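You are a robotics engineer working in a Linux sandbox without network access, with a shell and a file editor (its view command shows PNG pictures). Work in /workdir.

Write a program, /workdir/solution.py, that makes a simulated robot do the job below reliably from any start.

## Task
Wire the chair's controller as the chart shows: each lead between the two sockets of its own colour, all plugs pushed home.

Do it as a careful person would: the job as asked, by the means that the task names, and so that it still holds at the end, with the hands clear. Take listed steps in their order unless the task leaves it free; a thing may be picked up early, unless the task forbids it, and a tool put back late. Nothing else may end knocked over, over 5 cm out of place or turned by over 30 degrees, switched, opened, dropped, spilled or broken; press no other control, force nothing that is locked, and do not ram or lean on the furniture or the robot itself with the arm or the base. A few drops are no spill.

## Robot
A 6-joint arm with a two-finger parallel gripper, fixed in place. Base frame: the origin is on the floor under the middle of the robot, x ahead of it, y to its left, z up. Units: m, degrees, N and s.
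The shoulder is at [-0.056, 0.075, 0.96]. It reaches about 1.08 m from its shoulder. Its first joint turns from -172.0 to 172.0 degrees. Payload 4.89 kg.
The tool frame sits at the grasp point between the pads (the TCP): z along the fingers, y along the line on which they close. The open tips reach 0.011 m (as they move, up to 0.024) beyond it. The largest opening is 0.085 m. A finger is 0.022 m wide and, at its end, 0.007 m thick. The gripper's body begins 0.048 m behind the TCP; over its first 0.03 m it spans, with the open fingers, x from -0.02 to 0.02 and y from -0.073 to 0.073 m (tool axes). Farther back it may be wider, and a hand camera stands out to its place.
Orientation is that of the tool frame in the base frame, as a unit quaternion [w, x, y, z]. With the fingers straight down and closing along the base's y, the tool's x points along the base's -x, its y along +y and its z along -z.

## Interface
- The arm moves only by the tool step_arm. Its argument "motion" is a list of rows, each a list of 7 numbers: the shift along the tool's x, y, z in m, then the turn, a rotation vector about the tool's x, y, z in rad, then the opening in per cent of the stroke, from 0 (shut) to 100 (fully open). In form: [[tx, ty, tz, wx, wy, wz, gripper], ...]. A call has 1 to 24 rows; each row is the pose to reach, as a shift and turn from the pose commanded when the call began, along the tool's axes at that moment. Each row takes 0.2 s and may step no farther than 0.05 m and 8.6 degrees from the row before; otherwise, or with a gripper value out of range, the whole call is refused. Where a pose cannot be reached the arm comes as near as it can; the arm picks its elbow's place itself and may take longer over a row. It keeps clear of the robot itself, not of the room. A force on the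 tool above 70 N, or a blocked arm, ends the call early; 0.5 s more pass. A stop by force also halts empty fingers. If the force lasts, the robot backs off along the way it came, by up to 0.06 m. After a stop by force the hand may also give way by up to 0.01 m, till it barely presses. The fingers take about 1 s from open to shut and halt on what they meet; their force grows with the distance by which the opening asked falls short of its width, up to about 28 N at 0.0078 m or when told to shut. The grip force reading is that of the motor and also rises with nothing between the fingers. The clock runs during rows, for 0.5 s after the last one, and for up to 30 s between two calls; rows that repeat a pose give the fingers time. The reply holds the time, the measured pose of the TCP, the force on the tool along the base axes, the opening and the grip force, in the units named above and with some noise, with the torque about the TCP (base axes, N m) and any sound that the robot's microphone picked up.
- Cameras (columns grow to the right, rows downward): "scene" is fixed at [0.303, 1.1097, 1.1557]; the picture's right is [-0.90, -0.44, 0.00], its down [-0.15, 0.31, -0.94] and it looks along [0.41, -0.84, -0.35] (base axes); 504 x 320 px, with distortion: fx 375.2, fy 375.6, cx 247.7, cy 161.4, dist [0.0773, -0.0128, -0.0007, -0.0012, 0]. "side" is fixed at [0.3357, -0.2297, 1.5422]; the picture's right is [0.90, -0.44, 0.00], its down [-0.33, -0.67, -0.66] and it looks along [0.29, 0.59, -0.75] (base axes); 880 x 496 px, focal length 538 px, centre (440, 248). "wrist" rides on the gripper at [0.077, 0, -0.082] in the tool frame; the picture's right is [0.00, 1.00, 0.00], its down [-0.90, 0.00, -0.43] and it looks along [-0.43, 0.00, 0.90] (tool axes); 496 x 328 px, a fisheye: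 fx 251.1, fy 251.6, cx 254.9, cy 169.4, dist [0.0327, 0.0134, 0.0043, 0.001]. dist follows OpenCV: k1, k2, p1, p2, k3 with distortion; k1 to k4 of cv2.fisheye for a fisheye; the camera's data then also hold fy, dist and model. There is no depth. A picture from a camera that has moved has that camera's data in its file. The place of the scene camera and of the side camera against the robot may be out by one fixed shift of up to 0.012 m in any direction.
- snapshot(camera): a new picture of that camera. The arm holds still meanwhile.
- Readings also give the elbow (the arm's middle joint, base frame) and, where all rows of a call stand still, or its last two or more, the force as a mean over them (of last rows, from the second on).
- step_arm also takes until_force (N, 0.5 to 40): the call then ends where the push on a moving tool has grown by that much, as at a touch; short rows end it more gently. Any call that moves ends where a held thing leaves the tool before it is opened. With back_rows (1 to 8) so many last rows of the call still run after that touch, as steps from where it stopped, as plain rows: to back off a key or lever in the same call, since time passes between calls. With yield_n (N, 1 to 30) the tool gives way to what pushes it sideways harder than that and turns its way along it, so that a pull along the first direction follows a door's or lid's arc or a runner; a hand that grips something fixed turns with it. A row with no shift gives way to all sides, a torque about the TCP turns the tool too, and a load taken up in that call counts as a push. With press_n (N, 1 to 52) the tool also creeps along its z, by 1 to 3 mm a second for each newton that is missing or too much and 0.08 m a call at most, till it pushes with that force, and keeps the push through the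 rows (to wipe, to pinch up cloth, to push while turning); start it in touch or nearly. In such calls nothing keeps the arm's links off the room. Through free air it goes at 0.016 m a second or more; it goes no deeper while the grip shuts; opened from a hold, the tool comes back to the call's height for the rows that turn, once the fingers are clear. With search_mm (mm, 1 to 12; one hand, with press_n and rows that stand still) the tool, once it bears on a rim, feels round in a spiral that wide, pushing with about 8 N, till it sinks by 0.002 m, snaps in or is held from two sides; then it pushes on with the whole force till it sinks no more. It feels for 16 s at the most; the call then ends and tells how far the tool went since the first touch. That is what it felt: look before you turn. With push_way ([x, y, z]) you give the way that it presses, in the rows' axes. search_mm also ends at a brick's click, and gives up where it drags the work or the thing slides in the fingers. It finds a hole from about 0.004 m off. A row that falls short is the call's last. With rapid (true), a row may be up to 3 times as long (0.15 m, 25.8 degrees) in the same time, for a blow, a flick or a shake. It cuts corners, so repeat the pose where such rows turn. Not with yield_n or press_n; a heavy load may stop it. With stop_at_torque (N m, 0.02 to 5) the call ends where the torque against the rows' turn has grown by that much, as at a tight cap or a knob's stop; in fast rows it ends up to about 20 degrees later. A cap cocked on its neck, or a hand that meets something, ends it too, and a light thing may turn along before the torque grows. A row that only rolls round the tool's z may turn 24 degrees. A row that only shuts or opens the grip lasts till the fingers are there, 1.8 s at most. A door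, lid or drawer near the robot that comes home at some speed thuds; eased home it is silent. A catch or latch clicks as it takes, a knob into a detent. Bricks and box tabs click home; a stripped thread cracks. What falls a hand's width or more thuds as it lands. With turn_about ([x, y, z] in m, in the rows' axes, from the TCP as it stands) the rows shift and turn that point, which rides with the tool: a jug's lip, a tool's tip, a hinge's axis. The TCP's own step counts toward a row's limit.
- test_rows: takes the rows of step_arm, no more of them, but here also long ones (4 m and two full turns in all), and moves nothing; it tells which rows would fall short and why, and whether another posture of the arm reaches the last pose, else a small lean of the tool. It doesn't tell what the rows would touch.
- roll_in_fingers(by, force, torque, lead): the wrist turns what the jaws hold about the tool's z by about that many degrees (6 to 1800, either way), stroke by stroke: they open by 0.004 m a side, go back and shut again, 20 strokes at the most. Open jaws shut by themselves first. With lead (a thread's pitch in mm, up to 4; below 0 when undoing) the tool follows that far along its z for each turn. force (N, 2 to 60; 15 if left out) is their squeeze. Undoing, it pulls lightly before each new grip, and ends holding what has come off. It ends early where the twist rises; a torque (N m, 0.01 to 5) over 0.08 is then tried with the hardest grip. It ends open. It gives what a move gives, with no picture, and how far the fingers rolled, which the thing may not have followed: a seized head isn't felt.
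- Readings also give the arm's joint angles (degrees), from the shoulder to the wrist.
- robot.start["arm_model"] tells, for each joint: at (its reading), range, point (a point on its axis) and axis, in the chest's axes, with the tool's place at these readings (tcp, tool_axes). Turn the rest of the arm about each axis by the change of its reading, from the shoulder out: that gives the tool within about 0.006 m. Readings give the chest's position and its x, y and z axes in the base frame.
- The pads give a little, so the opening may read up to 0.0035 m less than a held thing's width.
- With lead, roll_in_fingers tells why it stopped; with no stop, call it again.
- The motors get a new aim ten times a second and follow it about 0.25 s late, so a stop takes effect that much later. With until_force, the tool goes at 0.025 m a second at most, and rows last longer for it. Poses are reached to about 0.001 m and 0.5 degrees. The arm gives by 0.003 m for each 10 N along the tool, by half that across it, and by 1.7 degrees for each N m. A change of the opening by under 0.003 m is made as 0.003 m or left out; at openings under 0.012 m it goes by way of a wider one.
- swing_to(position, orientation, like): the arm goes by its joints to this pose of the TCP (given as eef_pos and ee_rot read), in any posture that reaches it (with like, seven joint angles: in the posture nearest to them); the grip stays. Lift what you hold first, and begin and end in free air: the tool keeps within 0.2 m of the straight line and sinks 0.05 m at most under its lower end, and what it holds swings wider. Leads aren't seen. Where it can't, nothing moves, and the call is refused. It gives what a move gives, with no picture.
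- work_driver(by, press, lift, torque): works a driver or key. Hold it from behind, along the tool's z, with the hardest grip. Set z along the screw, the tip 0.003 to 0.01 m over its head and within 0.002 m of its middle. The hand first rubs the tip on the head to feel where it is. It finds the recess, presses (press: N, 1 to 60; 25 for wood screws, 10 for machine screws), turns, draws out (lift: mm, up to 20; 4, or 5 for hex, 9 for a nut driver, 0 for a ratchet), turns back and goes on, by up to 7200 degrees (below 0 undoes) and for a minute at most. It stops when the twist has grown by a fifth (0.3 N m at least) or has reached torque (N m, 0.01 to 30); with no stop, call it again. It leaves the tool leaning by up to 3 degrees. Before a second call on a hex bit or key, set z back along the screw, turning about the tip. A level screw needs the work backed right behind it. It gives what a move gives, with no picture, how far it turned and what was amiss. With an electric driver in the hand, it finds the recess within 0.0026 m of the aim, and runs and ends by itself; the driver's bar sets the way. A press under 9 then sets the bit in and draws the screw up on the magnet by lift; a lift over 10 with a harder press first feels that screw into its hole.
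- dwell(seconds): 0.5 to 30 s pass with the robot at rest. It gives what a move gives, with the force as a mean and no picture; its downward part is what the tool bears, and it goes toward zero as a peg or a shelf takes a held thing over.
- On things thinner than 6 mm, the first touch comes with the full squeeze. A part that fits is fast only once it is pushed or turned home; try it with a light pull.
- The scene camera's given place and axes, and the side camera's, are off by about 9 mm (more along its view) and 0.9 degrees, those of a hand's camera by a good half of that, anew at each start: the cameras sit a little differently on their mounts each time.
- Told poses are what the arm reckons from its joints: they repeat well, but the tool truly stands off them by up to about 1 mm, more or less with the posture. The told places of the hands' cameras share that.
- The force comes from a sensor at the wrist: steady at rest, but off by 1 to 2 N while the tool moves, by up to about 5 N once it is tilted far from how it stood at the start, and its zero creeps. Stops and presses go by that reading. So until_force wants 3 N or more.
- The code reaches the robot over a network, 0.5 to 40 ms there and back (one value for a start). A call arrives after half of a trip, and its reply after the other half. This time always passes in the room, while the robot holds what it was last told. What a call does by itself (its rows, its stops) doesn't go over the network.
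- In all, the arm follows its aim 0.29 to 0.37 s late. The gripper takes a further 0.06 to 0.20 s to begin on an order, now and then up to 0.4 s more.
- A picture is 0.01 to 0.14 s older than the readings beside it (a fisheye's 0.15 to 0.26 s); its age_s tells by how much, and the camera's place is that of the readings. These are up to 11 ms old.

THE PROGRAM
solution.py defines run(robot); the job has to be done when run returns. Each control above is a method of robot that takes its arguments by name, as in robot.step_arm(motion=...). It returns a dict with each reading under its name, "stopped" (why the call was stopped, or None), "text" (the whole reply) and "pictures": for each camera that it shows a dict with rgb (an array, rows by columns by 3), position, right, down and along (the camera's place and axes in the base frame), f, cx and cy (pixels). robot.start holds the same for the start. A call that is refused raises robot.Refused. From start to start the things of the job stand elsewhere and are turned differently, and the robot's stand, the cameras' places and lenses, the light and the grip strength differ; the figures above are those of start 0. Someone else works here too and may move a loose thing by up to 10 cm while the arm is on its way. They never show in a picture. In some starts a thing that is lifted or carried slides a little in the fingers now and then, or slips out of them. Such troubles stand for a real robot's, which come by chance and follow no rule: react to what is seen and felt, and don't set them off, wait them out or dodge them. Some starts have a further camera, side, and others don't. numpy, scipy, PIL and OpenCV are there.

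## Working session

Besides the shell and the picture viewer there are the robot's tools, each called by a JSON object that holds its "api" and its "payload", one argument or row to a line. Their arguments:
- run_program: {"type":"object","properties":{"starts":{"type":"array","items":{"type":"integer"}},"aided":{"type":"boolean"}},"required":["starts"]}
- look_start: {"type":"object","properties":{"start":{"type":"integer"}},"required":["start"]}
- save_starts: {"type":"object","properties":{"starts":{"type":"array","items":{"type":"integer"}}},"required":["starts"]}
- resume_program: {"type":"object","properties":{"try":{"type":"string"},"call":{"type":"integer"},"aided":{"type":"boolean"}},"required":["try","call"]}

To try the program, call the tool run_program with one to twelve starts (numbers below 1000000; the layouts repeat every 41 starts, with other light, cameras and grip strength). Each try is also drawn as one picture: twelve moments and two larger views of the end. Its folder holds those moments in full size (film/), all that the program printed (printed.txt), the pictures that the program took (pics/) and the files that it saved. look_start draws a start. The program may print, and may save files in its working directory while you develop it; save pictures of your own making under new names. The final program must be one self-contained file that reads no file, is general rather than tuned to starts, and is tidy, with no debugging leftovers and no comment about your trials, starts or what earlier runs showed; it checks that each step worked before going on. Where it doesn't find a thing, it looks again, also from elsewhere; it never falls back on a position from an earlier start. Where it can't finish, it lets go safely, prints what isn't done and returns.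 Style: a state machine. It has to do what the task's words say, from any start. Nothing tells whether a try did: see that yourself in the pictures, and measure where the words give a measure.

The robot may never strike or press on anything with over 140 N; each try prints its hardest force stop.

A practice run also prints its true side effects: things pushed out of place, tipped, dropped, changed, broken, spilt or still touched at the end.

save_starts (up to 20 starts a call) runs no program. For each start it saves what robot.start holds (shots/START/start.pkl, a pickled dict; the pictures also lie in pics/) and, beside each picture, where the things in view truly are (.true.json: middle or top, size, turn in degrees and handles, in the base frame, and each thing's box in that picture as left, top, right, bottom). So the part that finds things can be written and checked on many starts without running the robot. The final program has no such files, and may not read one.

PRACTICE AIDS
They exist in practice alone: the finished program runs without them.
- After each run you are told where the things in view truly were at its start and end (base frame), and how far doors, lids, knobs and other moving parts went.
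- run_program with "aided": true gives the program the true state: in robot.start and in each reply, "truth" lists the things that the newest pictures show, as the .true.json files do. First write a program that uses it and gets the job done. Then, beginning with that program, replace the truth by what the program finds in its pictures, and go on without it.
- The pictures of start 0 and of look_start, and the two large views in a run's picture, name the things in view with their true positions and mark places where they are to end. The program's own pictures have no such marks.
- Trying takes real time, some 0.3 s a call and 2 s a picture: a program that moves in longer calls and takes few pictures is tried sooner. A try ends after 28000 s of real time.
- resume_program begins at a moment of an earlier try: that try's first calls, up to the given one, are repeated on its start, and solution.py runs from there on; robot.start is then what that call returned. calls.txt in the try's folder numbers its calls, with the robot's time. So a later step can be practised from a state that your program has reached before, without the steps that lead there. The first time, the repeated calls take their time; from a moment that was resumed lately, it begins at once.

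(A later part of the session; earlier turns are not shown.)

{"api": "run_program", "payload": {
  "starts": [512,513,514,515,516,517,518,519,520,521,522,523]
}}

```text
start 512: the program ran to its end; ended at 750 s after 480 calls; force stops 0; side effects: none; picture: runs/048_start512/film.png
truly, at the start (base frame, m): red lead middle [0.537, 0.262, 0.744]; red plug middle [0.656, 0.203, 0.747], turned -94.0 degrees; red plug middle [0.662, 0.306, 0.747], turned -94.0 degrees; blue lead middle [0.514, 0.513, 0.743]; blue plug middle [0.637, 0.464, 0.747], turned -89.0 degrees; blue plug middle [0.635, 0.568, 0.747], turned -89.0 degrees; yellow lead middle [0.541, 0.214, 0.743]; yellow plug middle [0.664, 0.26, 0.747], turned -93.0 degrees; yellow plug middle [0.66, 0.156, 0.747], turned -92.0 degrees; green lead middle [0.516, 0.099, 0.743]; green plug middle [0.649, 0.111, 0.747], turned -108.0 degrees; green plug middle [0.616, 0.012, 0.747], turned -109.0 degrees; white lead middle [0.536, -0.162, 0.743]; white plug middle [0.622, -0.062, 0.747], turned -64.0 degrees; white plug middle [0.668, -0.155, 0.747], turned -64.0 degrees
truly, at the end (base frame, m): red lead middle [0.63, 0.342, 0.761]; red plug middle [0.75, 0.284, 0.782], turned -90.0 degrees; red plug middle [0.75, 0.395, 0.782], turned -90.0 degrees; blue lead middle [0.654, 0.389, 0.771]; blue plug middle [0.75, 0.242, 0.782], turned -90.0 degrees; blue plug middle [0.75, 0.535, 0.782], turned -90.0 degrees; yellow lead middle [0.631, 0.097, 0.761]; yellow plug middle [0.75, 0.158, 0.782], turned -90.0 degrees; yellow plug middle [0.75, 0.035, 0.782], turned -90.0 degrees; green lead middle [0.646, 0.072, 0.765]; green plug middle [0.75, 0.2, 0.782], turned -90.0 degrees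; green plug middle [0.75, -0.058, 0.782], turned -90.0 degrees; white lead middle [0.647, -0.016, 0.768]; white plug middle [0.75, 0.116, 0.782], turned -90.0 degrees; white plug middle [0.75, -0.15, 0.782], turned -90.0 degrees; limit switch middle [0.956, 0.702, 0.753], turned -90.0 degrees
A red plug was missed by the fingers.
A red plug was put down, to be taken afresh.
A red plug lay awkwardly and had to be moved by its cord.
All leads are wired.

start 513: the program ran to its end; ended at 616 s after 401 calls; force stops 0; side effects: none; picture: runs/048_start513/film.png
truly, at the start (base frame, m): red lead middle [0.625, 0.506, 0.745]; red plug middle [0.71, 0.409, 0.747], turned -118.0 degrees; red plug middle [0.759, 0.5, 0.747], turned -118.0 degrees; blue lead middle [0.498, 0.561, 0.742]; blue plug middle [0.602, 0.479, 0.747], turned -105.0 degrees; blue plug middle [0.629, 0.58, 0.747], turned -105.0 degrees; yellow lead middle [0.619, 0.303, 0.743]; yellow plug middle [0.749, 0.328, 0.747], turned -102.0 degrees; yellow plug middle [0.727, 0.226, 0.747], turned -102.0 degrees; green lead middle [0.604, 0.147, 0.743]; green plug middle [0.732, 0.183, 0.747], turned -98.0 degrees; green plug middle [0.718, 0.08, 0.747], turned -95.0 degrees; white lead middle [0.552, 0.054, 0.745]; white plug middle [0.666, 0.125, 0.747], turned -82.0 degrees; white plug middle [0.68, 0.02, 0.747], turned -82.0 degrees
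truly, at the end (base frame, m): red lead middle [0.682, 0.434, 0.761]; red plug middle [0.8, 0.385, 0.782], turned -90.0 degrees; red plug middle [0.8, 0.496, 0.782], turned -90.0 degrees; blue lead middle [0.704, 0.489, 0.771]; blue plug middle [0.8, 0.343, 0.782], turned -90.0 degrees; blue plug middle [0.8, 0.636, 0.782], turned -90.0 degrees; yellow lead middle [0.681, 0.197, 0.761]; yellow plug middle [0.8, 0.258, 0.782], turned -90.0 degrees; yellow plug middle [0.8, 0.135, 0.782], turned -90.0 degrees; green lead middle [0.7, 0.158, 0.766]; green plug middle [0.8, 0.3, 0.782], turned -90.0 degrees; green plug middle [0.8, 0.042, 0.782], turned -90.0 degrees; white lead middle [0.7, 0.096, 0.767]; white plug middle [0.8, 0.216, 0.782], turned -90.0 degrees; white plug middle [0.8, -0.05, 0.782], turned -90.0 degrees; parts bin middle [1.08, 0.8, 0.782], turned -92.0 degrees
All leads are wired.

start 514: the program ran to its end; ended at 776 s after 496 calls; force stops 0; side effects: none; picture: runs/048_start514/film.png
truly, at the start (base frame, m): red lead middle [0.623, 0.461, 0.743]; red plug middle [0.746, 0.412, 0.747], turned -89.0 degrees; red plug middle [0.744, 0.516, 0.747], turned -89.0 degrees; blue lead middle [0.533, 0.663, 0.743]; blue plug middle [0.606, 0.553, 0.747], turned -124.0 degrees; blue plug middle [0.664, 0.639, 0.747], turned -124.0 degrees; yellow lead middle [0.594, 0.293, 0.743]; yellow plug middle [0.708, 0.36, 0.747], turned -83.0 degrees; yellow plug middle [0.721, 0.256, 0.747], turned -83.0 degrees; green lead middle [0.502, 0.31, 0.743]; green plug middle [0.635, 0.297, 0.747], turned -119.0 degrees; green plug middle [0.583, 0.207, 0.747], turned -119.0 degrees; white lead middle [0.625, -0.045, 0.743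]; white plug middle [0.712, 0.055, 0.747], turned -64.0 degrees; white plug middle [0.757, -0.039, 0.747], turned -64.0 degrees
truly, at the end (base frame, m): red lead middle [0.68, 0.438, 0.762]; red plug middle [0.8, 0.385, 0.782], turned -90.0 degrees; red plug middle [0.8, 0.496, 0.782], turned -90.0 degrees; blue lead middle [0.704, 0.489, 0.772]; blue plug middle [0.8, 0.343, 0.782], turned -90.0 degrees; blue plug middle [0.8, 0.636, 0.782], turned -90.0 degrees; yellow lead middle [0.681, 0.196, 0.761]; yellow plug middle [0.8, 0.258, 0.782], turned -90.0 degrees; yellow plug middle [0.8, 0.135, 0.782], turned -90.0 degrees; green lead middle [0.695, 0.172, 0.769]; green plug middle [0.8, 0.3, 0.782], turned -90.0 degrees; green plug middle [0.8, 0.042, 0.782], turned -90.0 degrees; white lead middle [0.697, 0.085, 0.766]; white plug middle [0.8, 0.216, 0.782], turned -90.0 degrees; white plug middle [0.8, -0.049, 0.782], turned -91.0 degrees; limit switch middle [1.006, 0.802, 0.753], turned -90.0 degrees
A red plug has left the fingers.
A red plug has left the fingers.
All leads are wired.

start 515: the program ran to its end; ended at 626 s after 405 calls; force stops 0; side effects: none; picture: runs/048_start515/film.png
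truly, at the start (base frame, m): red lead middle [0.588, 0.401, 0.745]; red plug middle [0.72, 0.407, 0.747], turned -67.0 degrees; red plug middle [0.678, 0.498, 0.747], turned -65.0 degrees; blue lead middle [0.614, 0.643, 0.743]; blue plug middle [0.743, 0.672, 0.747], turned -54.0 degrees; blue plug middle [0.683, 0.757, 0.747], turned -54.0 degrees; yellow lead middle [0.619, 0.333, 0.743]; yellow plug middle [0.751, 0.337, 0.747], turned -111.0 degrees; yellow plug middle [0.713, 0.24, 0.747], turned -111.0 degrees; green lead middle [0.481, 0.357, 0.741]; green plug middle [0.604, 0.409, 0.748], turned -89.0 degrees; green plug middle [0.6, 0.304, 0.747], turned -90.0 degrees; white lead middle [0.597, 0.049, 0.743]; white plug middle [0.699, 0.135, 0.747], turned -73.0 degrees; white plug middle [0.729, 0.035, 0.747], turned -73.0 degrees
truly, at the end (base frame, m): red lead middle [0.681, 0.532, 0.761]; red plug middle [0.8, 0.484, 0.782], turned -90.0 degrees; red plug middle [0.8, 0.595, 0.782], turned -90.0 degrees; blue lead middle [0.704, 0.588, 0.77]; blue plug middle [0.8, 0.442, 0.782], turned -90.0 degrees; blue plug middle [0.8, 0.735, 0.782], turned -89.0 degrees; yellow lead middle [0.681, 0.294, 0.76]; yellow plug middle [0.8, 0.358, 0.782], turned -90.0 degrees; yellow plug middle [0.8, 0.235, 0.782], turned -90.0 degrees; green lead middle [0.695, 0.272, 0.768]; green plug middle [0.8, 0.4, 0.782], turned -90.0 degrees; green plug middle [0.8, 0.142, 0.782], turned -90.0 degrees; white lead middle [0.697, 0.184, 0.766]; white plug middle [0.8, 0.316, 0.782], turned -90.0 degrees; white plug middle [0.8, 0.05, 0.782], turned -90.0 degrees; parts bin middle [1.08, 0.9, 0.782], turned -92.0 degrees
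A blue plug is not home.
All leads are wired.

start 516: the program ran to its end; ended at 626 s after 388 calls; force stops 0; side effects: none; picture: runs/048_start516/film.png
truly, at the start (base frame, m): red lead middle [0.519, 0.424, 0.743]; red plug middle [0.648, 0.393, 0.747], turned -81.0 degrees; red plug middle [0.631, 0.496, 0.747], turned -81.0 degrees; blue lead middle [0.635, 0.7, 0.743]; blue plug middle [0.749, 0.632, 0.747], turned -98.0 degrees; blue plug middle [0.763, 0.735, 0.747], turned -98.0 degrees; yellow lead middle [0.597, 0.22, 0.744]; yellow plug middle [0.671, 0.33, 0.747], turned -61.0 degrees; yellow plug middle [0.728, 0.241, 0.747], turned -57.0 degrees; green lead middle [0.538, 0.221, 0.744]; green plug middle [0.663, 0.267, 0.747], turned -92.0 degrees; green plug middle [0.657, 0.165, 0.747], turned -95.0 degrees; white lead middle [0.552, -0.013, 0.743]; white plug middle [0.673, 0.041, 0.747], turned -89.0 degrees; white plug middle [0.675, -0.063, 0.747], turned -89.0 degrees
truly, at the end (base frame, m): red lead middle [0.68, 0.438, 0.761]; red plug middle [0.8, 0.384, 0.782], turned -90.0 degrees; red plug middle [0.8, 0.495, 0.782], turned -90.0 degrees; blue lead middle [0.704, 0.488, 0.771]; blue plug middle [0.8, 0.342, 0.782], turned -90.0 degrees; blue plug middle [0.8, 0.635, 0.782], turned -90.0 degrees; yellow lead middle [0.681, 0.191, 0.762]; yellow plug middle [0.8, 0.258, 0.782], turned -90.0 degrees; yellow plug middle [0.8, 0.135, 0.782], turned -90.0 degrees; green lead middle [0.695, 0.172, 0.765]; green plug middle [0.8, 0.3, 0.782], turned -90.0 degrees; green plug middle [0.8, 0.042, 0.782], turned -91.0 degrees; white lead middle [0.696, 0.084, 0.769]; white plug middle [0.8, 0.216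, 0.782], turned -90.0 degrees; white plug middle [0.8, -0.05, 0.782], turned -90.0 degrees; limit switch middle [1.006, 0.802, 0.753], turned -90.0 degrees
All leads are wired.

start 517: the program ran to its end; ended at 626 s after 396 calls; force stops 0; side effects: none; picture: runs/048_start517/film.png
truly, at the start (base frame, m): red lead middle [0.496, 0.208, 0.743]; red plug middle [0.629, 0.197, 0.747], turned -72.0 degrees; red plug middle [0.596, 0.296, 0.747], turned -72.0 degrees; blue lead middle [0.429, 0.426, 0.741]; blue plug middle [0.553, 0.382, 0.747], turned -86.0 degrees; blue plug middle [0.547, 0.486, 0.747], turned -86.0 degrees; yellow lead middle [0.582, 0.252, 0.751]; yellow plug middle [0.708, 0.293, 0.747], turned -99.0 degrees; yellow plug middle [0.691, 0.19, 0.747], turned -99.0 degrees; green lead middle [0.565, 0.1, 0.743]; green plug middle [0.697, 0.081, 0.747], turned -122.0 degrees; green plug middle [0.642, -0.007, 0.747], turned -122.0 degrees; white lead middle [0.508, -0.072, 0.743]; white plug middle [0.64, -0.081, 0.747], turned -117.0 degrees; white plug middle [0.593, -0.173, 0.747], turned -117.0 degrees
truly, at the end (base frame, m): red lead middle [0.63, 0.341, 0.762]; red plug middle [0.75, 0.284, 0.782], turned -90.0 degrees; red plug middle [0.75, 0.395, 0.782], turned -89.0 degrees; blue lead middle [0.656, 0.389, 0.764]; blue plug middle [0.75, 0.243, 0.782], turned -90.0 degrees; blue plug middle [0.75, 0.536, 0.782], turned -90.0 degrees; yellow lead middle [0.636, 0.087, 0.766]; yellow plug middle [0.75, 0.158, 0.782], turned -90.0 degrees; yellow plug middle [0.75, 0.035, 0.782], turned -91.0 degrees; green lead middle [0.646, 0.072, 0.765]; green plug middle [0.75, 0.2, 0.782], turned -90.0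 degrees; green plug middle [0.75, -0.058, 0.782], turned -90.0 degrees; white lead middle [0.646, -0.015, 0.771]; white plug middle [0.75, 0.116, 0.782], turned -90.0 degrees; white plug middle [0.75, -0.15, 0.782], turned -90.0 degrees; parts bin middle [1.03, 0.7, 0.782], turned -92.0 degrees
All leads are wired.

start 518: the program ran to its end; ended at 646 s after 422 calls; force stops 0; side effects: none; picture: runs/048_start518/film.png
truly, at the start (base frame, m): red lead middle [0.484, 0.406, 0.741]; red plug middle [0.611, 0.364, 0.748], turned -83.0 degrees; red plug middle [0.599, 0.483, 0.747], turned -78.0 degrees; blue lead middle [0.482, 0.669, 0.741]; blue plug middle [0.601, 0.611, 0.747], turned -93.0 degrees; blue plug middle [0.606, 0.715, 0.747], turned -93.0 degrees; yellow lead middle [0.597, 0.339, 0.743]; yellow plug middle [0.71, 0.407, 0.747], turned -82.0 degrees; yellow plug middle [0.725, 0.304, 0.747], turned -83.0 degrees; green lead middle [0.566, 0.191, 0.743]; green plug middle [0.692, 0.234, 0.747], turned -94.0 degrees; green plug middle [0.684, 0.13, 0.747], turned -94.0 degrees; white lead middle [0.561, 0.041, 0.743]; white plug middle [0.694, 0.042, 0.747], turned -113.0 degrees; white plug middle [0.654, -0.054, 0.747], turned -113.0 degrees
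truly, at the end (base frame, m): red lead middle [0.68, 0.492, 0.761]; red plug middle [0.8, 0.435, 0.782], turned -90.0 degrees; red plug middle [0.8, 0.546, 0.782], turned -90.0 degrees; blue lead middle [0.704, 0.539, 0.771]; blue plug middle [0.8, 0.393, 0.782], turned -90.0 degrees; blue plug middle [0.8, 0.685, 0.782], turned -90.0 degrees; yellow lead middle [0.681, 0.243, 0.762]; yellow plug middle [0.8, 0.309, 0.782], turned -90.0 degrees; yellow plug middle [0.8, 0.186, 0.782], turned -90.0 degrees; green lead middle [0.695, 0.223, 0.766]; green plug middle [0.8, 0.351, 0.782], turned -90.0 degrees; green plug middle [0.8, 0.093, 0.782], turned -90.0 degrees; white lead middle [0.696, 0.134, 0.769]; white plug middle [0.8, 0.266, 0.782], turned -90.0 degrees; white plug middle [0.8, 0.0, 0.782], turned -90.0 degrees; limit switch middle [1.006, 0.852, 0.753], turned -90.0 degrees
A yellow plug was put down, to be taken afresh.
All leads are wired.

start 519: the program ran to its end; ended at 689 s after 454 calls; force stops 0; side effects: none; picture: runs/048_start519/film.png
truly, at the start (base frame, m): red lead middle [0.464, 0.58, 0.746]; red plug middle [0.529, 0.468, 0.747], turned -121.0 degrees; red plug middle [0.605, 0.561, 0.747], turned -120.0 degrees; blue lead middle [0.459, 0.595, 0.744]; blue plug middle [0.588, 0.631, 0.747], turned -54.0 degrees; blue plug middle [0.525, 0.706, 0.747], turned -54.0 degrees; yellow lead middle [0.498, 0.391, 0.743]; yellow plug middle [0.629, 0.411, 0.747], turned -104.0 degrees; yellow plug middle [0.603, 0.311, 0.747], turned -104.0 degrees; green lead middle [0.527, 0.166, 0.743]; green plug middle [0.643, 0.229, 0.747], turned -85.0 degrees; green plug middle [0.653, 0.126, 0.747], turned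 -85.0 degrees; white lead middle [0.514, 0.0, 0.743]; white plug middle [0.642, 0.033, 0.747], turned -99.0 degrees; white plug middle [0.626, -0.07, 0.747], turned -99.0 degrees
truly, at the end (base frame, m): red lead middle [0.58, 0.489, 0.761]; red plug middle [0.7, 0.434, 0.782], turned -90.0 degrees; red plug middle [0.7, 0.545, 0.782], turned -90.0 degrees; blue lead middle [0.606, 0.538, 0.767]; blue plug middle [0.7, 0.392, 0.782], turned -90.0 degrees; blue plug middle [0.7, 0.685, 0.782], turned -90.0 degrees; yellow lead middle [0.581, 0.247, 0.761]; yellow plug middle [0.7, 0.308, 0.782], turned -90.0 degrees; yellow plug middle [0.7, 0.185, 0.782], turned -90.0 degrees; green lead middle [0.596, 0.222, 0.765]; green plug middle [0.7, 0.35, 0.782], turned -90.0 degrees; green plug middle [0.7, 0.092, 0.782], turned -90.0 degrees; white lead middle [0.597, 0.135, 0.768]; white plug middle [0.7, 0.266, 0.782], turned -90.0 degrees; white plug middle [0.7, 0.0, 0.782], turned -90.0 degrees; limit switch middle [0.906, 0.852, 0.753], turned -90.0 degrees
A blue plug was put down, to be taken afresh.
A blue plug is not home.
All leads are wired.

start 520: the program ran to its end; ended at 617 s after 387 calls; force stops 0; side effects: none; picture: runs/048_start520/film.png
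truly, at the start (base frame, m): red lead middle [0.446, 0.385, 0.742]; red plug middle [0.579, 0.388, 0.747], turned -66.0 degrees; red plug middle [0.536, 0.483, 0.747], turned -66.0 degrees; blue lead middle [0.473, 0.792, 0.743]; blue plug middle [0.552, 0.685, 0.747], turned -120.0 degrees; blue plug middle [0.604, 0.775, 0.747], turned -120.0 degrees; yellow lead middle [0.528, 0.414, 0.745]; yellow plug middle [0.665, 0.434, 0.747], turned -113.0 degrees; yellow plug middle [0.625, 0.339, 0.747], turned -113.0 degrees; green lead middle [0.554, 0.299, 0.743]; green plug middle [0.69, 0.294, 0.747], turned -119.0 degrees; green plug middle [0.64, 0.202, 0.747], turned -119.0 degrees; white lead middle [0.501, 0.069, 0.743]; white plug middle [0.625, 0.116, 0.747], turned -92.0 degrees; white plug middle [0.621, 0.012, 0.747], turned -92.0 degrees
truly, at the end (base frame, m): red lead middle [0.63, 0.542, 0.761]; red plug middle [0.75, 0.484, 0.782], turned -90.0 degrees; red plug middle [0.75, 0.595, 0.782], turned -90.0 degrees; blue lead middle [0.654, 0.589, 0.771]; blue plug middle [0.75, 0.442, 0.782], turned -90.0 degrees; blue plug middle [0.75, 0.735, 0.782], turned -89.0 degrees; yellow lead middle [0.634, 0.278, 0.762]; yellow plug middle [0.75, 0.358, 0.782], turned -90.0 degrees; yellow plug middle [0.75, 0.235, 0.782], turned -90.0 degrees; green lead middle [0.645, 0.269, 0.765]; green plug middle [0.75, 0.4, 0.782], turned -90.0 degrees; green plug middle [0.75, 0.142, 0.782], turned -90.0 degrees; white lead middle [0.646, 0.184, 0.769]; white plug middle [0.75, 0.316, 0.782], turned -90.0 degrees; white plug middle [0.75, 0.05, 0.782], turned -90.0 degrees; limit switch middle [1.043, 0.858, 0.753], turned -92.0 degrees
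All leads are wired.

start 521: the program ran to its end; ended at 591 s after 391 calls; force stops 0; side effects: none; picture: runs/048_start521/film.png
truly, at the start (base frame, m): red lead middle [0.568, 0.595, 0.748]; red plug middle [0.649, 0.487, 0.747], turned -114.0 degrees; red plug middle [0.692, 0.582, 0.747], turned -114.0 degrees; blue lead middle [0.484, 0.603, 0.743]; blue plug middle [0.616, 0.623, 0.747], turned -58.0 degrees; blue plug middle [0.561, 0.712, 0.747], turned -58.0 degrees; yellow lead middle [0.578, 0.38, 0.743]; yellow plug middle [0.711, 0.38, 0.747], turned -113.0 degrees; yellow plug middle [0.669, 0.284, 0.747], turned -113.0 degrees; green lead middle [0.525, 0.165, 0.743]; green plug middle [0.641, 0.219, 0.747], turned -84.0 degrees; green plug middle [0.652, 0.116, 0.747], turned -84.0 degrees; white lead middle [0.488, -0.022, 0.743]; white plug middle [0.556, 0.092, 0.747], turned -54.0 degrees; white plug middle [0.617, 0.008, 0.747], turned -54.0 degrees
truly, at the end (base frame, m): red lead middle [0.634, 0.502, 0.765]; red plug middle [0.75, 0.435, 0.782], turned -90.0 degrees; red plug middle [0.75, 0.546, 0.782], turned -90.0 degrees; blue lead middle [0.653, 0.539, 0.775]; blue plug middle [0.75, 0.393, 0.782], turned -90.0 degrees; blue plug middle [0.75, 0.685, 0.782], turned -90.0 degrees; yellow lead middle [0.631, 0.247, 0.762]; yellow plug middle [0.75, 0.308, 0.782], turned -90.0 degrees; yellow plug middle [0.75, 0.185, 0.782], turned -90.0 degrees; green lead middle [0.646, 0.226, 0.766]; green plug middle [0.75, 0.35, 0.782], turned -90.0 degrees; green plug middle [0.75, 0.092, 0.782], turned -90.0 degrees; white lead middle [0.646, 0.134, 0.769]; white plug middle [0.75, 0.266, 0.782],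 turned -90.0 degrees; white plug middle [0.75, 0.0, 0.782], turned -90.0 degrees; parts bin middle [1.03, 0.85, 0.782], turned -92.0 degrees
All leads are wired.

start 522: the program ran to its end; ended at 633 s after 405 calls; force stops 0; side effects: none; picture: runs/048_start522/film.png
truly, at the start (base frame, m): red lead middle [0.526, 0.459, 0.744]; red plug middle [0.593, 0.344, 0.747], turned -128.0 degrees; red plug middle [0.655, 0.427, 0.747], turned -126.0 degrees; blue lead middle [0.537, 0.629, 0.743]; blue plug middle [0.64, 0.546, 0.747], turned -106.0 degrees; blue plug middle [0.669, 0.646, 0.747], turned -106.0 degrees; yellow lead middle [0.585, 0.359, 0.743]; yellow plug middle [0.717, 0.344, 0.747], turned -120.0 degrees; yellow plug middle [0.665, 0.254, 0.747], turned -120.0 degrees; green lead middle [0.472, 0.113, 0.743]; green plug middle [0.547, 0.223, 0.747], turned -58.0 degrees; green plug middle [0.603, 0.135, 0.747], turned -58.0 degrees; white lead middle [0.548, 0.002, 0.743]; white plug middle [0.666, 0.063, 0.747], turned -86.0 degrees; white plug middle [0.674, -0.04, 0.747], turned -86.0 degrees
truly, at the end (base frame, m): red lead middle [0.63, 0.392, 0.761]; red plug middle [0.75, 0.334, 0.782], turned -90.0 degrees; red plug middle [0.75, 0.445, 0.782], turned -90.0 degrees; blue lead middle [0.654, 0.439, 0.771]; blue plug middle [0.75, 0.293, 0.782], turned -90.0 degrees; blue plug middle [0.75, 0.585, 0.782], turned -90.0 degrees; yellow lead middle [0.631, 0.148, 0.761]; yellow plug middle [0.75, 0.208, 0.782], turned -90.0 degrees; yellow plug middle [0.75, 0.085, 0.782], turned -90.0 degrees; green lead middle [0.645, 0.124, 0.768]; green plug middle [0.75, 0.25, 0.782], turned -90.0 degrees;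 green plug middle [0.75, -0.008, 0.782], turned -90.0 degrees; white lead middle [0.649, 0.034, 0.761]; white plug middle [0.75, 0.166, 0.782], turned -90.0 degrees; white plug middle [0.75, -0.1, 0.782], turned -90.0 degrees; limit switch middle [0.956, 0.752, 0.753], turned -90.0 degrees
All leads are wired.

start 523: the program ran to its end; ended at 663 s after 439 calls; force stops 0; side effects: none; picture: runs/048_start523/film.png
truly, at the start (base frame, m): red lead middle [0.493, 0.478, 0.743]; red plug middle [0.6, 0.399, 0.747], turned -104.0 degrees; red plug middle [0.623, 0.501, 0.747], turned -102.0 degrees; blue lead middle [0.478, 0.583, 0.745]; blue plug middle [0.61, 0.602, 0.747], turned -60.0 degrees; blue plug middle [0.554, 0.69, 0.747], turned -57.0 degrees; yellow lead middle [0.536, 0.388, 0.744]; yellow plug middle [0.662, 0.375, 0.747], turned -117.0 degrees; yellow plug middle [0.616, 0.282, 0.747], turned -116.0 degrees; green lead middle [0.514, 0.168, 0.743]; green plug middle [0.645, 0.165, 0.747], turned -117.0 degrees; green plug middle [0.603, 0.07, 0.747], turned -108.0 degrees; white lead middle [0.427, 0.074, 0.744]; white plug middle [0.539, 0.152, 0.747], turned -79.0 degrees; white plug middle [0.556, 0.017, 0.747], turned -92.0 degrees
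truly, at the end (base frame, m): red lead middle [0.58, 0.442, 0.762]; red plug middle [0.7, 0.384, 0.782], turned -90.0 degrees; red plug middle [0.7, 0.495, 0.782], turned -90.0 degrees; blue lead middle [0.604, 0.489, 0.771]; blue plug middle [0.7, 0.342, 0.782], turned -90.0 degrees; blue plug middle [0.7, 0.635, 0.782], turned -90.0 degrees; yellow lead middle [0.584, 0.204, 0.761]; yellow plug middle [0.7, 0.258, 0.782], turned -90.0 degrees; yellow plug middle [0.7, 0.135, 0.782], turned -90.0 degrees; green lead middle [0.601, 0.157, 0.765]; green plug middle [0.7, 0.3, 0.782], turned -90.0 degrees; green plug middle [0.7, 0.042, 0.782], turned -90.0 degrees; white lead middle [0.6, 0.096, 0.764]; white plug middle [0.7, 0.216, 0.782], turned -90.0 degrees; white plug middle [0.7, -0.05, 0.782], turned -91.0 degrees; limit switch middle [0.993, 0.758, 0.753], turned -92.0 degrees
A red plug has left the fingers.
All leads are wired.
```

{"api": "run_program", "payload": {
  "starts": [524,525,526,527,528,529,530,531,532,533,534,535]
}}

```text
start 524: the program ran to its end; ended at 602 s after 381 calls; force stops 0; side effects: none; picture: runs/049_start524/film.png
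truly, at the start (base frame, m): red lead middle [0.568, 0.44, 0.743]; red plug middle [0.675, 0.361, 0.747], turned -104.0 degrees; red plug middle [0.7, 0.462, 0.747], turned -102.0 degrees; blue lead middle [0.579, 0.556, 0.743]; blue plug middle [0.712, 0.551, 0.747], turned -68.0 degrees; blue plug middle [0.674, 0.647, 0.747], turned -68.0 degrees; yellow lead middle [0.51, 0.26, 0.743]; yellow plug middle [0.636, 0.302, 0.747], turned -95.0 degrees; yellow plug middle [0.628, 0.198, 0.747], turned -95.0 degrees; green lead middle [0.49, 0.089, 0.743]; green plug middle [0.612, 0.14, 0.747], turned -90.0 degrees; green plug middle [0.611, 0.036, 0.747], turned -90.0 degrees; white lead middle [0.517, -0.17, 0.743]; white plug middle [0.596, -0.063, 0.747], turned -60.0 degrees; white plug middle [0.648, -0.154, 0.747], turned -60.0 degrees
truly, at the end (base frame, m): red lead middle [0.63, 0.388, 0.762]; red plug middle [0.75, 0.334, 0.782], turned -90.0 degrees; red plug middle [0.75, 0.445, 0.782], turned -90.0 degrees; blue lead middle [0.654, 0.439, 0.771]; blue plug middle [0.75, 0.292, 0.782], turned -90.0 degrees; blue plug middle [0.75, 0.585, 0.782], turned -90.0 degrees; yellow lead middle [0.631, 0.147, 0.762]; yellow plug middle [0.75, 0.208, 0.782], turned -90.0 degrees; yellow plug middle [0.75, 0.085, 0.782], turned -90.0 degrees; green lead middle [0.645, 0.122, 0.766]; green plug middle [0.75, 0.25, 0.782], turned -90.0 degrees; green plug middle [0.75, -0.008, 0.782], turned -90.0 degrees; white lead middle [0.646, 0.034, 0.77]; white plug middle [0.75, 0.166, 0.782], turned -90.0 degrees; white plug middle [0.75, -0.1, 0.782], turned -90.0 degrees; limit switch middle [0.956, 0.752, 0.753], turned -90.0 degrees
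All leads are wired.

start 525: the program ran to its end; ended at 1143 s after 744 calls; force stops 0; side effects: none; picture: runs/049_start525/film.png
truly, at the start (base frame, m): red lead middle [0.633, 0.356, 0.748]; red plug middle [0.753, 0.298, 0.747], turned -73.0 degrees; red plug middle [0.723, 0.397, 0.747], turned -73.0 degrees; blue lead middle [0.562, 0.461, 0.744]; blue plug middle [0.659, 0.367, 0.748], turned -112.0 degrees; blue plug middle [0.693, 0.466, 0.747], turned -111.0 degrees; yellow lead middle [0.662, 0.191, 0.743]; yellow plug middle [0.786, 0.237, 0.747], turned -93.0 degrees; yellow plug middle [0.781, 0.133, 0.747], turned -93.0 degrees; green lead middle [0.561, 0.098, 0.743]; green plug middle [0.651, 0.197, 0.747], turned -66.0 degrees; green plug middle [0.693, 0.1, 0.747], turned -66.0 degrees; white lead middle [0.69, -0.245, 0.743]; white plug middle [0.766, -0.136, 0.747], turned -58.0 degrees; white plug middle [0.821, -0.224, 0.747], turned -58.0 degrees
truly, at the end (base frame, m): red lead middle [0.754, 0.378, 0.763]; red plug middle [0.85, 0.284, 0.782], turned -90.0 degrees; red plug middle [0.85, 0.395, 0.782], turned -90.0 degrees; blue lead middle [0.755, 0.389, 0.767]; blue plug middle [0.85, 0.242, 0.782], turned -90.0 degrees; blue plug middle [0.85, 0.535, 0.782], turned -90.0 degrees; yellow lead middle [0.742, 0.071, 0.764]; yellow plug middle [0.85, 0.158, 0.782], turned -90.0 degrees; yellow plug middle [0.85, 0.035, 0.782], turned -90.0 degrees; green lead middle [0.755, 0.057, 0.771]; green plug middle [0.85, 0.2, 0.782], turned -90.0 degrees; green plug middle [0.85, -0.058, 0.782], turned -90.0 degrees; white lead middle [0.753, -0.006, 0.768]; white plug middle [0.85, 0.116, 0.782],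 turned -90.0 degrees; white plug middle [0.85, -0.15, 0.782], turned -90.0 degrees; limit switch middle [1.056, 0.702, 0.753], turned -90.0 degrees
A green plug was put down, to be taken afresh.
A yellow plug may have come loose.
A yellow plug is not home.
A green plug was missed by the fingers.
A green plug lay awkwardly and had to be moved by its cord.
A green plug was put down, to be taken afresh.
A white plug may have come loose.
A white plug is not home.
A green plug is not where it was seen.
A green plug is not where it was seen.
A green plug lay awkwardly and had to be moved by its cord.
A white plug may have come loose.
A white plug is not home.
A white plug is no longer seen in its socket.
A yellow plug may have come loose.
A yellow plug is not home.
A yellow plug may have come loose.
A yellow plug is not home.
All leads are wired.

start 526: the program ran to its end; ended at 775 s after 472 calls; force stops 0; side effects: none; picture: runs/049_start526/film.png
truly, at the start (base frame, m): red lead middle [0.467, 0.462, 0.744]; red plug middle [0.598, 0.431, 0.747], turned -80.0 degrees; red plug middle [0.576, 0.537, 0.747], turned -79.0 degrees; blue lead middle [0.578, 0.709, 0.743]; blue plug middle [0.707, 0.681, 0.747], turned -79.0 degrees; blue plug middle [0.688, 0.783, 0.747], turned -79.0 degrees; yellow lead middle [0.556, 0.41, 0.743]; yellow plug middle [0.678, 0.46, 0.747], turned -91.0 degrees; yellow plug middle [0.677, 0.356, 0.747], turned -91.0 degrees; green lead middle [0.523, 0.216, 0.743]; green plug middle [0.606, 0.323, 0.747], turned -70.0 degrees; green plug middle [0.642, 0.225, 0.747], turned -70.0 degrees; white lead middle [0.431, 0.081, 0.741]; white plug middle [0.522, 0.176, 0.747], turned -67.0 degrees; white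 plug middle [0.563, 0.081, 0.747], turned -67.0 degrees
truly, at the end (base frame, m): red lead middle [0.63, 0.492, 0.761]; red plug middle [0.75, 0.434, 0.782], turned -90.0 degrees; red plug middle [0.75, 0.545, 0.782], turned -90.0 degrees; blue lead middle [0.654, 0.539, 0.77]; blue plug middle [0.75, 0.392, 0.782], turned -90.0 degrees; blue plug middle [0.75, 0.685, 0.782], turned -90.0 degrees; yellow lead middle [0.636, 0.228, 0.761]; yellow plug middle [0.75, 0.308, 0.782], turned -90.0 degrees; yellow plug middle [0.75, 0.185, 0.782], turned -90.0 degrees; green lead middle [0.65, 0.22, 0.766]; green plug middle [0.75, 0.35, 0.782], turned -90.0 degrees; green plug middle [0.75, 0.092, 0.782], turned -91.0 degrees; white lead middle [0.649, 0.133, 0.761]; white plug middle [0.75, 0.266, 0.782], turned -90.0 degrees; white plug middle [0.75, 0.0, 0.782], turned -90.0 degrees; limit switch middle [0.956, 0.852, 0.753], turned -90.0 degrees
A green plug was put down, to be taken afresh.
A blue plug has left the fingers.
All leads are wired.

start 527: the program ran to its end; ended at 761 s after 487 calls; force stops 0; side effects: none; picture: runs/049_start527/film.png
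truly, at the start (base frame, m): red lead middle [0.674, 0.414, 0.745]; red plug middle [0.793, 0.36, 0.747], turned -92.0 degrees; red plug middle [0.796, 0.464, 0.747], turned -92.0 degrees; blue lead middle [0.575, 0.604, 0.743]; blue plug middle [0.689, 0.535, 0.747], turned -98.0 degrees; blue plug middle [0.703, 0.638, 0.747], turned -98.0 degrees; yellow lead middle [0.617, 0.28, 0.743]; yellow plug middle [0.705, 0.379, 0.747], turned -64.0 degrees; yellow plug middle [0.75, 0.284, 0.747], turned -66.0 degrees; green lead middle [0.612, 0.225, 0.746]; green plug middle [0.745, 0.229, 0.748], turned -112.0 degrees; green plug middle [0.706, 0.132, 0.747], turned -111.0 degrees; white lead middle [0.634, 0.119, 0.745]; white plug middle [0.751, 0.178, 0.747], turned -89.0 degrees; white plug middle [0.76, 0.074, 0.747], turned -86.0 degrees
truly, at the end (base frame, m): red lead middle [0.732, 0.488, 0.762]; red plug middle [0.85, 0.435, 0.782], turned -90.0 degrees; red plug middle [0.85, 0.546, 0.782], turned -90.0 degrees; blue lead middle [0.753, 0.538, 0.771]; blue plug middle [0.85, 0.393, 0.782], turned -90.0 degrees; blue plug middle [0.849, 0.685, 0.782], turned -88.0 degrees; yellow lead middle [0.731, 0.251, 0.761]; yellow plug middle [0.85, 0.309, 0.782], turned -90.0 degrees; yellow plug middle [0.85, 0.185, 0.781], turned -90.0 degrees; green lead middle [0.745, 0.217, 0.767]; green plug middle [0.85, 0.35, 0.782], turned -90.0 degrees; green plug middle [0.85, 0.093, 0.782], turned -91.0 degrees; white lead middle [0.748, 0.138, 0.766]; white plug middle [0.85, 0.267, 0.782], turned -90.0 degrees; white plug middle [0.85, 0.0, 0.782], turned -90.0 degrees; limit switch middle [1.056, 0.852, 0.753], turned -90.0 degrees
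A white plug may have come loose.
A white plug is not home.
A green plug may have come loose.
A white plug may have come loose.
A white plug is not home.
All leads are wired.

start 528: the program ran to its end; ended at 613 s after 394 calls; force stops 0; side effects: none; picture: runs/049_start528/film.png
truly, at the start (base frame, m): red lead middle [0.624, 0.433, 0.743]; red plug middle [0.757, 0.434, 0.747], turned -67.0 degrees; red plug middle [0.716, 0.529, 0.747], turned -67.0 degrees; blue lead middle [0.594, 0.685, 0.743]; blue plug middle [0.691, 0.594, 0.747], turned -110.0 degrees; blue plug middle [0.726, 0.692, 0.747], turned -110.0 degrees; yellow lead middle [0.687, 0.16, 0.743]; yellow plug middle [0.79, 0.243, 0.747], turned -74.0 degrees; yellow plug middle [0.819, 0.143, 0.747], turned -74.0 degrees; green lead middle [0.566, 0.202, 0.744]; green plug middle [0.683, 0.276, 0.747], turned -81.0 degrees; green plug middle [0.692, 0.151, 0.747], turned -90.0 degrees; white lead middle [0.551, -0.002, 0.742]; white plug middle [0.674, 0.047, 0.747], turned -91.0 degrees; white plug middle [0.672, -0.057, 0.747], turned -91.0 degrees
truly, at the end (base frame, m): red lead middle [0.73, 0.438, 0.761]; red plug middle [0.85, 0.384, 0.782], turned -90.0 degrees; red plug middle [0.85, 0.495, 0.782], turned -90.0 degrees; blue lead middle [0.754, 0.489, 0.771]; blue plug middle [0.85, 0.342, 0.782], turned -90.0 degrees; blue plug middle [0.85, 0.635, 0.782], turned -90.0 degrees; yellow lead middle [0.731, 0.192, 0.761]; yellow plug middle [0.85, 0.258, 0.782], turned -90.0 degrees; yellow plug middle [0.85, 0.135, 0.782], turned -90.0 degrees; green lead middle [0.745, 0.172, 0.768]; green plug middle [0.85, 0.3, 0.782], turned -89.0 degrees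; green plug middle [0.85, 0.042, 0.782], turned -91.0 degrees; white lead middle [0.746, 0.084, 0.77]; white plug middle [0.85, 0.216, 0.782], turned -90.0 degrees; white plug middle [0.85, -0.05, 0.782], turned -90.0 degrees; limit switch middle [1.056, 0.802, 0.753], turned -90.0 degrees
All leads are wired.

start 529: the program ran to its end; ended at 676 s after 436 calls; force stops 0; side effects: none; picture: runs/049_start529/film.png
truly, at the start (base frame, m): red lead middle [0.628, 0.46, 0.743]; red plug middle [0.699, 0.346, 0.747], turned -123.0 degrees; red plug middle [0.756, 0.434, 0.747], turned -125.0 degrees; blue lead middle [0.594, 0.555, 0.745]; blue plug middle [0.723, 0.549, 0.747], turned -72.0 degrees; blue plug middle [0.696, 0.641, 0.747], turned -68.0 degrees; yellow lead middle [0.613, 0.272, 0.743]; yellow plug middle [0.745, 0.284, 0.747], turned -108.0 degrees; yellow plug middle [0.713, 0.185, 0.747], turned -108.0 degrees; green lead middle [0.606, 0.104, 0.744]; green plug middle [0.741, 0.123, 0.747], turned -101.0 degrees; green plug middle [0.708, 0.023, 0.747], turned -104.0 degrees; white lead middle [0.517, 0.028, 0.743]; white plug middle [0.645, 0.067, 0.747], turned -97.0 degrees; white plug middle [0.631, -0.037, 0.747], turned -97.0 degrees
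truly, at the end (base frame, m): red lead middle [0.68, 0.387, 0.761]; red plug middle [0.8, 0.334, 0.782], turned -90.0 degrees; red plug middle [0.8, 0.445, 0.782], turned -90.0 degrees; blue lead middle [0.704, 0.438, 0.771]; blue plug middle [0.8, 0.292, 0.782], turned -90.0 degrees; blue plug middle [0.8, 0.585, 0.782], turned -90.0 degrees; yellow lead middle [0.681, 0.146, 0.761]; yellow plug middle [0.8, 0.208, 0.782], turned -90.0 degrees; yellow plug middle [0.8, 0.085, 0.782], turned -90.0 degrees; green lead middle [0.696, 0.122, 0.761]; green plug middle [0.8, 0.25, 0.782], turned -90.0 degrees; green plug middle [0.8, -0.008, 0.781], turned -90.0 degrees; white lead middle [0.698, 0.034, 0.762]; white plug middle [0.8, 0.166, 0.782], turned -90.0 degrees; white plug middle [0.8, -0.1, 0.782], turned -90.0 degrees; parts bin middle [1.08, 0.75, 0.782], turned -92.0 degrees
A white plug was missed by the fingers.
All leads are wired.

start 530: the program ran to its end; ended at 695 s after 426 calls; force stops 0; side effects: none; picture: runs/049_start530/film.png
truly, at the start (base frame, m): red lead middle [0.547, 0.352, 0.742]; red plug middle [0.669, 0.303, 0.747], turned -89.0 degrees; red plug middle [0.668, 0.406, 0.747], turned -89.0 degrees; blue lead middle [0.563, 0.621, 0.743]; blue plug middle [0.672, 0.546, 0.747], turned -101.0 degrees; blue plug middle [0.693, 0.648, 0.747], turned -101.0 degrees; yellow lead middle [0.678, 0.432, 0.743]; yellow plug middle [0.807, 0.46, 0.747], turned -101.0 degrees; yellow plug middle [0.788, 0.358, 0.747], turned -101.0 degrees; green lead middle [0.634, 0.254, 0.748]; green plug middle [0.758, 0.287, 0.747], turned -96.0 degrees; green plug middle [0.747, 0.184, 0.747], turned -96.0 degrees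; white lead middle [0.651, 0.03, 0.743]; white plug middle [0.775, 0.078, 0.747], turned -92.0 degrees; white plug middle [0.771, -0.026, 0.747], turned -92.0 degrees
truly, at the end (base frame, m): red lead middle [0.73, 0.442, 0.762]; red plug middle [0.85, 0.384, 0.782], turned -90.0 degrees; red plug middle [0.85, 0.495, 0.782], turned -90.0 degrees; blue lead middle [0.756, 0.489, 0.764]; blue plug middle [0.85, 0.342, 0.782], turned -90.0 degrees; blue plug middle [0.85, 0.635, 0.782], turned -90.0 degrees; yellow lead middle [0.731, 0.195, 0.762]; yellow plug middle [0.85, 0.258, 0.782], turned -90.0 degrees; yellow plug middle [0.85, 0.135, 0.782], turned -90.0 degrees; green lead middle [0.747, 0.175, 0.765]; green plug middle [0.85, 0.3, 0.782], turned -90.0 degrees; green plug middle [0.85, 0.042, 0.782], turned -90.0 degrees; white lead middle [0.749, 0.084, 0.761]; white plug middle [0.85, 0.216, 0.782], turned -90.0 degrees; white plug middle [0.85, -0.05, 0.782], turned -90.0 degrees; limit switch middle [1.056, 0.802, 0.753], turned -90.0 degrees
A blue plug is not home.
A red plug lay awkwardly and had to be moved by its cord.
All leads are wired.

start 531: the program ran to its end; ended at 615 s after 388 calls; force stops 0; side effects: none; picture: runs/049_start531/film.png
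truly, at the start (base frame, m): red lead middle [0.467, 0.342, 0.743]; red plug middle [0.599, 0.323, 0.747], turned -75.0 degrees; red plug middle [0.572, 0.424, 0.747], turned -75.0 degrees; blue lead middle [0.58, 0.582, 0.743]; blue plug middle [0.709, 0.61, 0.747], turned -54.0 degrees; blue plug middle [0.649, 0.695, 0.747], turned -54.0 degrees; yellow lead middle [0.581, 0.155, 0.743]; yellow plug middle [0.69, 0.231, 0.747], turned -78.0 degrees; yellow plug middle [0.711, 0.129, 0.747], turned -78.0 degrees; green lead middle [0.499, 0.087, 0.745]; green plug middle [0.593, 0.182, 0.747], turned -67.0 degrees; green plug middle [0.631, 0.085, 0.747], turned -68.0 degrees; white lead middle [0.587, -0.095, 0.743]; white plug middle [0.696, -0.02, 0.747], turned -79.0 degrees; white plug middle [0.717, -0.122, 0.747], turned -79.0 degrees
truly, at the end (base frame, m): red lead middle [0.63, 0.442, 0.761]; red plug middle [0.75, 0.384, 0.782], turned -90.0 degrees; red plug middle [0.75, 0.495, 0.782], turned -90.0 degrees; blue lead middle [0.654, 0.489, 0.771]; blue plug middle [0.75, 0.343, 0.782], turned -90.0 degrees; blue plug middle [0.75, 0.636, 0.782], turned -90.0 degrees; yellow lead middle [0.631, 0.2, 0.761]; yellow plug middle [0.75, 0.258, 0.782], turned -90.0 degrees; yellow plug middle [0.75, 0.135, 0.782], turned -90.0 degrees; green lead middle [0.645, 0.173, 0.767]; green plug middle [0.75, 0.3, 0.782], turned -89.0 degrees; green plug middle [0.75, 0.042, 0.782], turned -90.0 degrees; white lead middle [0.646, 0.084, 0.769]; white plug middle [0.75, 0.216, 0.782], turned -90.0 degrees; white plug middle [0.75, -0.05, 0.782], turned -90.0 degrees; limit switch middle [0.956, 0.802, 0.753], turned -90.0 degrees
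All leads are wired.

start 532: the program ran to its end; ended at 723 s after 452 calls; force stops 0; side effects: none; picture: runs/049_start532/film.png
truly, at the start (base frame, m): red lead middle [0.557, 0.247, 0.745]; red plug middle [0.675, 0.186, 0.747], turned -94.0 degrees; red plug middle [0.683, 0.29, 0.747], turned -94.0 degrees; blue lead middle [0.612, 0.606, 0.743]; blue plug middle [0.714, 0.522, 0.747], turned -106.0 degrees; blue plug middle [0.744, 0.621, 0.747], turned -106.0 degrees; yellow lead middle [0.631, 0.315, 0.743]; yellow plug middle [0.763, 0.331, 0.747], turned -106.0 degrees; yellow plug middle [0.734, 0.231, 0.747], turned -106.0 degrees; green lead middle [0.633, 0.046, 0.743]; green plug middle [0.751, 0.105, 0.747], turned -87.0 degrees; green plug middle [0.757, 0.001, 0.747], turned -87.0 degrees; white lead middle [0.523, -0.101, 0.743]; white plug middle [0.653, -0.075, 0.747], turned -102.0 degrees; white plug middle [0.632, -0.176, 0.747], turned -102.0 degrees
truly, at the end (base frame, m): red lead middle [0.68, 0.342, 0.761]; red plug middle [0.8, 0.284, 0.782], turned -90.0 degrees; red plug middle [0.8, 0.396, 0.782], turned -90.0 degrees; blue lead middle [0.704, 0.389, 0.771]; blue plug middle [0.8, 0.243, 0.782], turned -90.0 degrees; blue plug middle [0.8, 0.536, 0.782], turned -90.0 degrees; yellow lead middle [0.681, 0.097, 0.761]; yellow plug middle [0.8, 0.158, 0.782], turned -90.0 degrees; yellow plug middle [0.8, 0.036, 0.782], turned -90.0 degrees; green lead middle [0.696, 0.073, 0.765]; green plug middle [0.8, 0.2, 0.782], turned -90.0 degrees; green plug middle [0.8, -0.058, 0.782], turned -90.0 degrees; white lead middle [0.697, -0.016, 0.768]; white plug middle [0.8, 0.116, 0.782], turned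 -90.0 degrees; white plug middle [0.8, -0.15, 0.782], turned -90.0 degrees; limit switch middle [1.093, 0.659, 0.753], turned -92.0 degrees
A blue plug has left the fingers.
All leads are wired.

start 533: the program ran to its end; ended at 608 s after 396 calls; force stops 0; side effects: none; picture: runs/049_start533/film.png
truly, at the start (base frame, m): red lead middle [0.615, 0.517, 0.743]; red plug middle [0.73, 0.45, 0.747], turned -97.0 degrees; red plug middle [0.743, 0.553, 0.747], turned -97.0 degrees; blue lead middle [0.519, 0.631, 0.743]; blue plug middle [0.646, 0.595, 0.747], turned -83.0 degrees; blue plug middle [0.633, 0.698, 0.747], turned -83.0 degrees; yellow lead middle [0.648, 0.329, 0.743]; yellow plug middle [0.771, 0.377, 0.747], turned -92.0 degrees; yellow plug middle [0.768, 0.273, 0.747], turned -92.0 degrees; green lead middle [0.587, 0.201, 0.743]; green plug middle [0.706, 0.258, 0.747], turned -88.0 degrees; green plug middle [0.711, 0.154, 0.747], turned -88.0 degrees; white lead middle [0.548, 0.052, 0.743]; white plug middle [0.681, 0.059, 0.747], turned -110.0 degrees; white plug middle [0.645, -0.039, 0.747], turned -110.0 degrees
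truly, at the end (base frame, m): red lead middle [0.68, 0.488, 0.761]; red plug middle [0.8, 0.434, 0.782], turned -90.0 degrees; red plug middle [0.8, 0.545, 0.782], turned -90.0 degrees; blue lead middle [0.704, 0.538, 0.771]; blue plug middle [0.8, 0.392, 0.782], turned -90.0 degrees; blue plug middle [0.8, 0.685, 0.782], turned -90.0 degrees; yellow lead middle [0.681, 0.246, 0.761]; yellow plug middle [0.8, 0.308, 0.782], turned -90.0 degrees; yellow plug middle [0.8, 0.185, 0.782], turned -90.0 degrees; green lead middle [0.696, 0.222, 0.765]; green plug middle [0.8, 0.35, 0.782], turned -90.0 degrees; green plug middle [0.8, 0.092, 0.782], turned -90.0 degrees; white lead middle [0.697, 0.135, 0.768]; white plug middle [0.8, 0.266, 0.782], turned -90.0 degrees; white plug middle [0.8, 0.0, 0.782], turned -90.0 degrees; parts bin middle [1.08, 0.85, 0.782], turned -92.0 degrees
All leads are wired.

start 534: the program ran to its end; ended at 620 s after 390 calls; force stops 0; side effects: none; picture: runs/049_start534/film.png
truly, at the start (base frame, m): red lead middle [0.615, 0.57, 0.743]; red plug middle [0.717, 0.486, 0.747], turned -106.0 degrees; red plug middle [0.748, 0.585, 0.747], turned -108.0 degrees; blue lead middle [0.562, 0.644, 0.745]; blue plug middle [0.69, 0.632, 0.747], turned -69.0 degrees; blue plug middle [0.664, 0.735, 0.747], turned -70.0 degrees; yellow lead middle [0.575, 0.357, 0.743]; yellow plug middle [0.68, 0.437, 0.747], turned -76.0 degrees; yellow plug middle [0.706, 0.336, 0.747], turned -76.0 degrees; green lead middle [0.559, 0.193, 0.743]; green plug middle [0.672, 0.263, 0.747], turned -82.0 degrees; green plug middle [0.687, 0.16, 0.747], turned -82.0 degrees; white lead middle [0.547, 0.007, 0.743];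 white plug middle [0.672, 0.05, 0.747], turned -94.0 degrees; white plug middle [0.665, -0.054, 0.747], turned -94.0 degrees
truly, at the end (base frame, m): red lead middle [0.68, 0.488, 0.761]; red plug middle [0.8, 0.434, 0.782], turned -90.0 degrees; red plug middle [0.8, 0.545, 0.782], turned -90.0 degrees; blue lead middle [0.704, 0.538, 0.771]; blue plug middle [0.8, 0.392, 0.782], turned -90.0 degrees; blue plug middle [0.8, 0.685, 0.782], turned -90.0 degrees; yellow lead middle [0.681, 0.246, 0.761]; yellow plug middle [0.8, 0.308, 0.782], turned -90.0 degrees; yellow plug middle [0.8, 0.185, 0.782], turned -90.0 degrees; green lead middle [0.696, 0.222, 0.765]; green plug middle [0.8, 0.35, 0.782], turned -90.0 degrees; green plug middle [0.8, 0.092, 0.782], turned -90.0 degrees; white lead middle [0.697, 0.134, 0.768]; white plug middle [0.8, 0.266, 0.782], turned -90.0 degrees; white plug middle [0.8, 0.0, 0.782], turned -90.0 degrees; limit switch middle [1.006, 0.852, 0.753], turned -90.0 degrees
All leads are wired.

start 535: the program ran to its end; ended at 617 s after 385 calls; force stops 0; side effects: none; picture: runs/049_start535/film.png
truly, at the start (base frame, m): red lead middle [0.503, 0.479, 0.743]; red plug middle [0.635, 0.465, 0.747], turned -73.0 degrees; red plug middle [0.604, 0.565, 0.747], turned -73.0 degrees; blue lead middle [0.489, 0.658, 0.743]; blue plug middle [0.615, 0.616, 0.747], turned -85.0 degrees; blue plug middle [0.606, 0.72, 0.747], turned -85.0 degrees; yellow lead middle [0.562, 0.32, 0.745]; yellow plug middle [0.669, 0.381, 0.747], turned -92.0 degrees; yellow plug middle [0.697, 0.278, 0.747], turned -88.0 degrees; green lead middle [0.57, 0.311, 0.743]; green plug middle [0.704, 0.322, 0.747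], turned -110.0 degrees; green plug middle [0.666, 0.224, 0.747], turned -103.0 degrees; white lead middle [0.603, -0.038, 0.743]; white plug middle [0.725, 0.015, 0.747], turned -90.0 degrees; white plug middle [0.725, -0.089, 0.747], turned -90.0 degrees
truly, at the end (base frame, m): red lead middle [0.63, 0.488, 0.761]; red plug middle [0.75, 0.434, 0.782], turned -90.0 degrees; red plug middle [0.75, 0.546, 0.782], turned -90.0 degrees; blue lead middle [0.654, 0.539, 0.771]; blue plug middle [0.75, 0.393, 0.782], turned -90.0 degrees; blue plug middle [0.75, 0.686, 0.782], turned -90.0 degrees; yellow lead middle [0.631, 0.245, 0.761]; yellow plug middle [0.75, 0.308, 0.782], turned -90.0 degrees; yellow plug middle [0.75, 0.185, 0.782], turned -90.0 degrees; green lead middle [0.647, 0.222, 0.761]; green plug middle [0.75, 0.35, 0.782], turned -90.0 degrees; green plug middle [0.75, 0.092, 0.782], turned -90.0 degrees; white lead middle [0.647, 0.134, 0.767]; white plug middle [0.75, 0.266, 0.782], turned -90.0 degrees; white plug middle [0.75, 0.0, 0.782], turned -90.0 degrees; limit switch middle [0.956, 0.852, 0.753], turned -90.0 degrees
All leads are wired.
```

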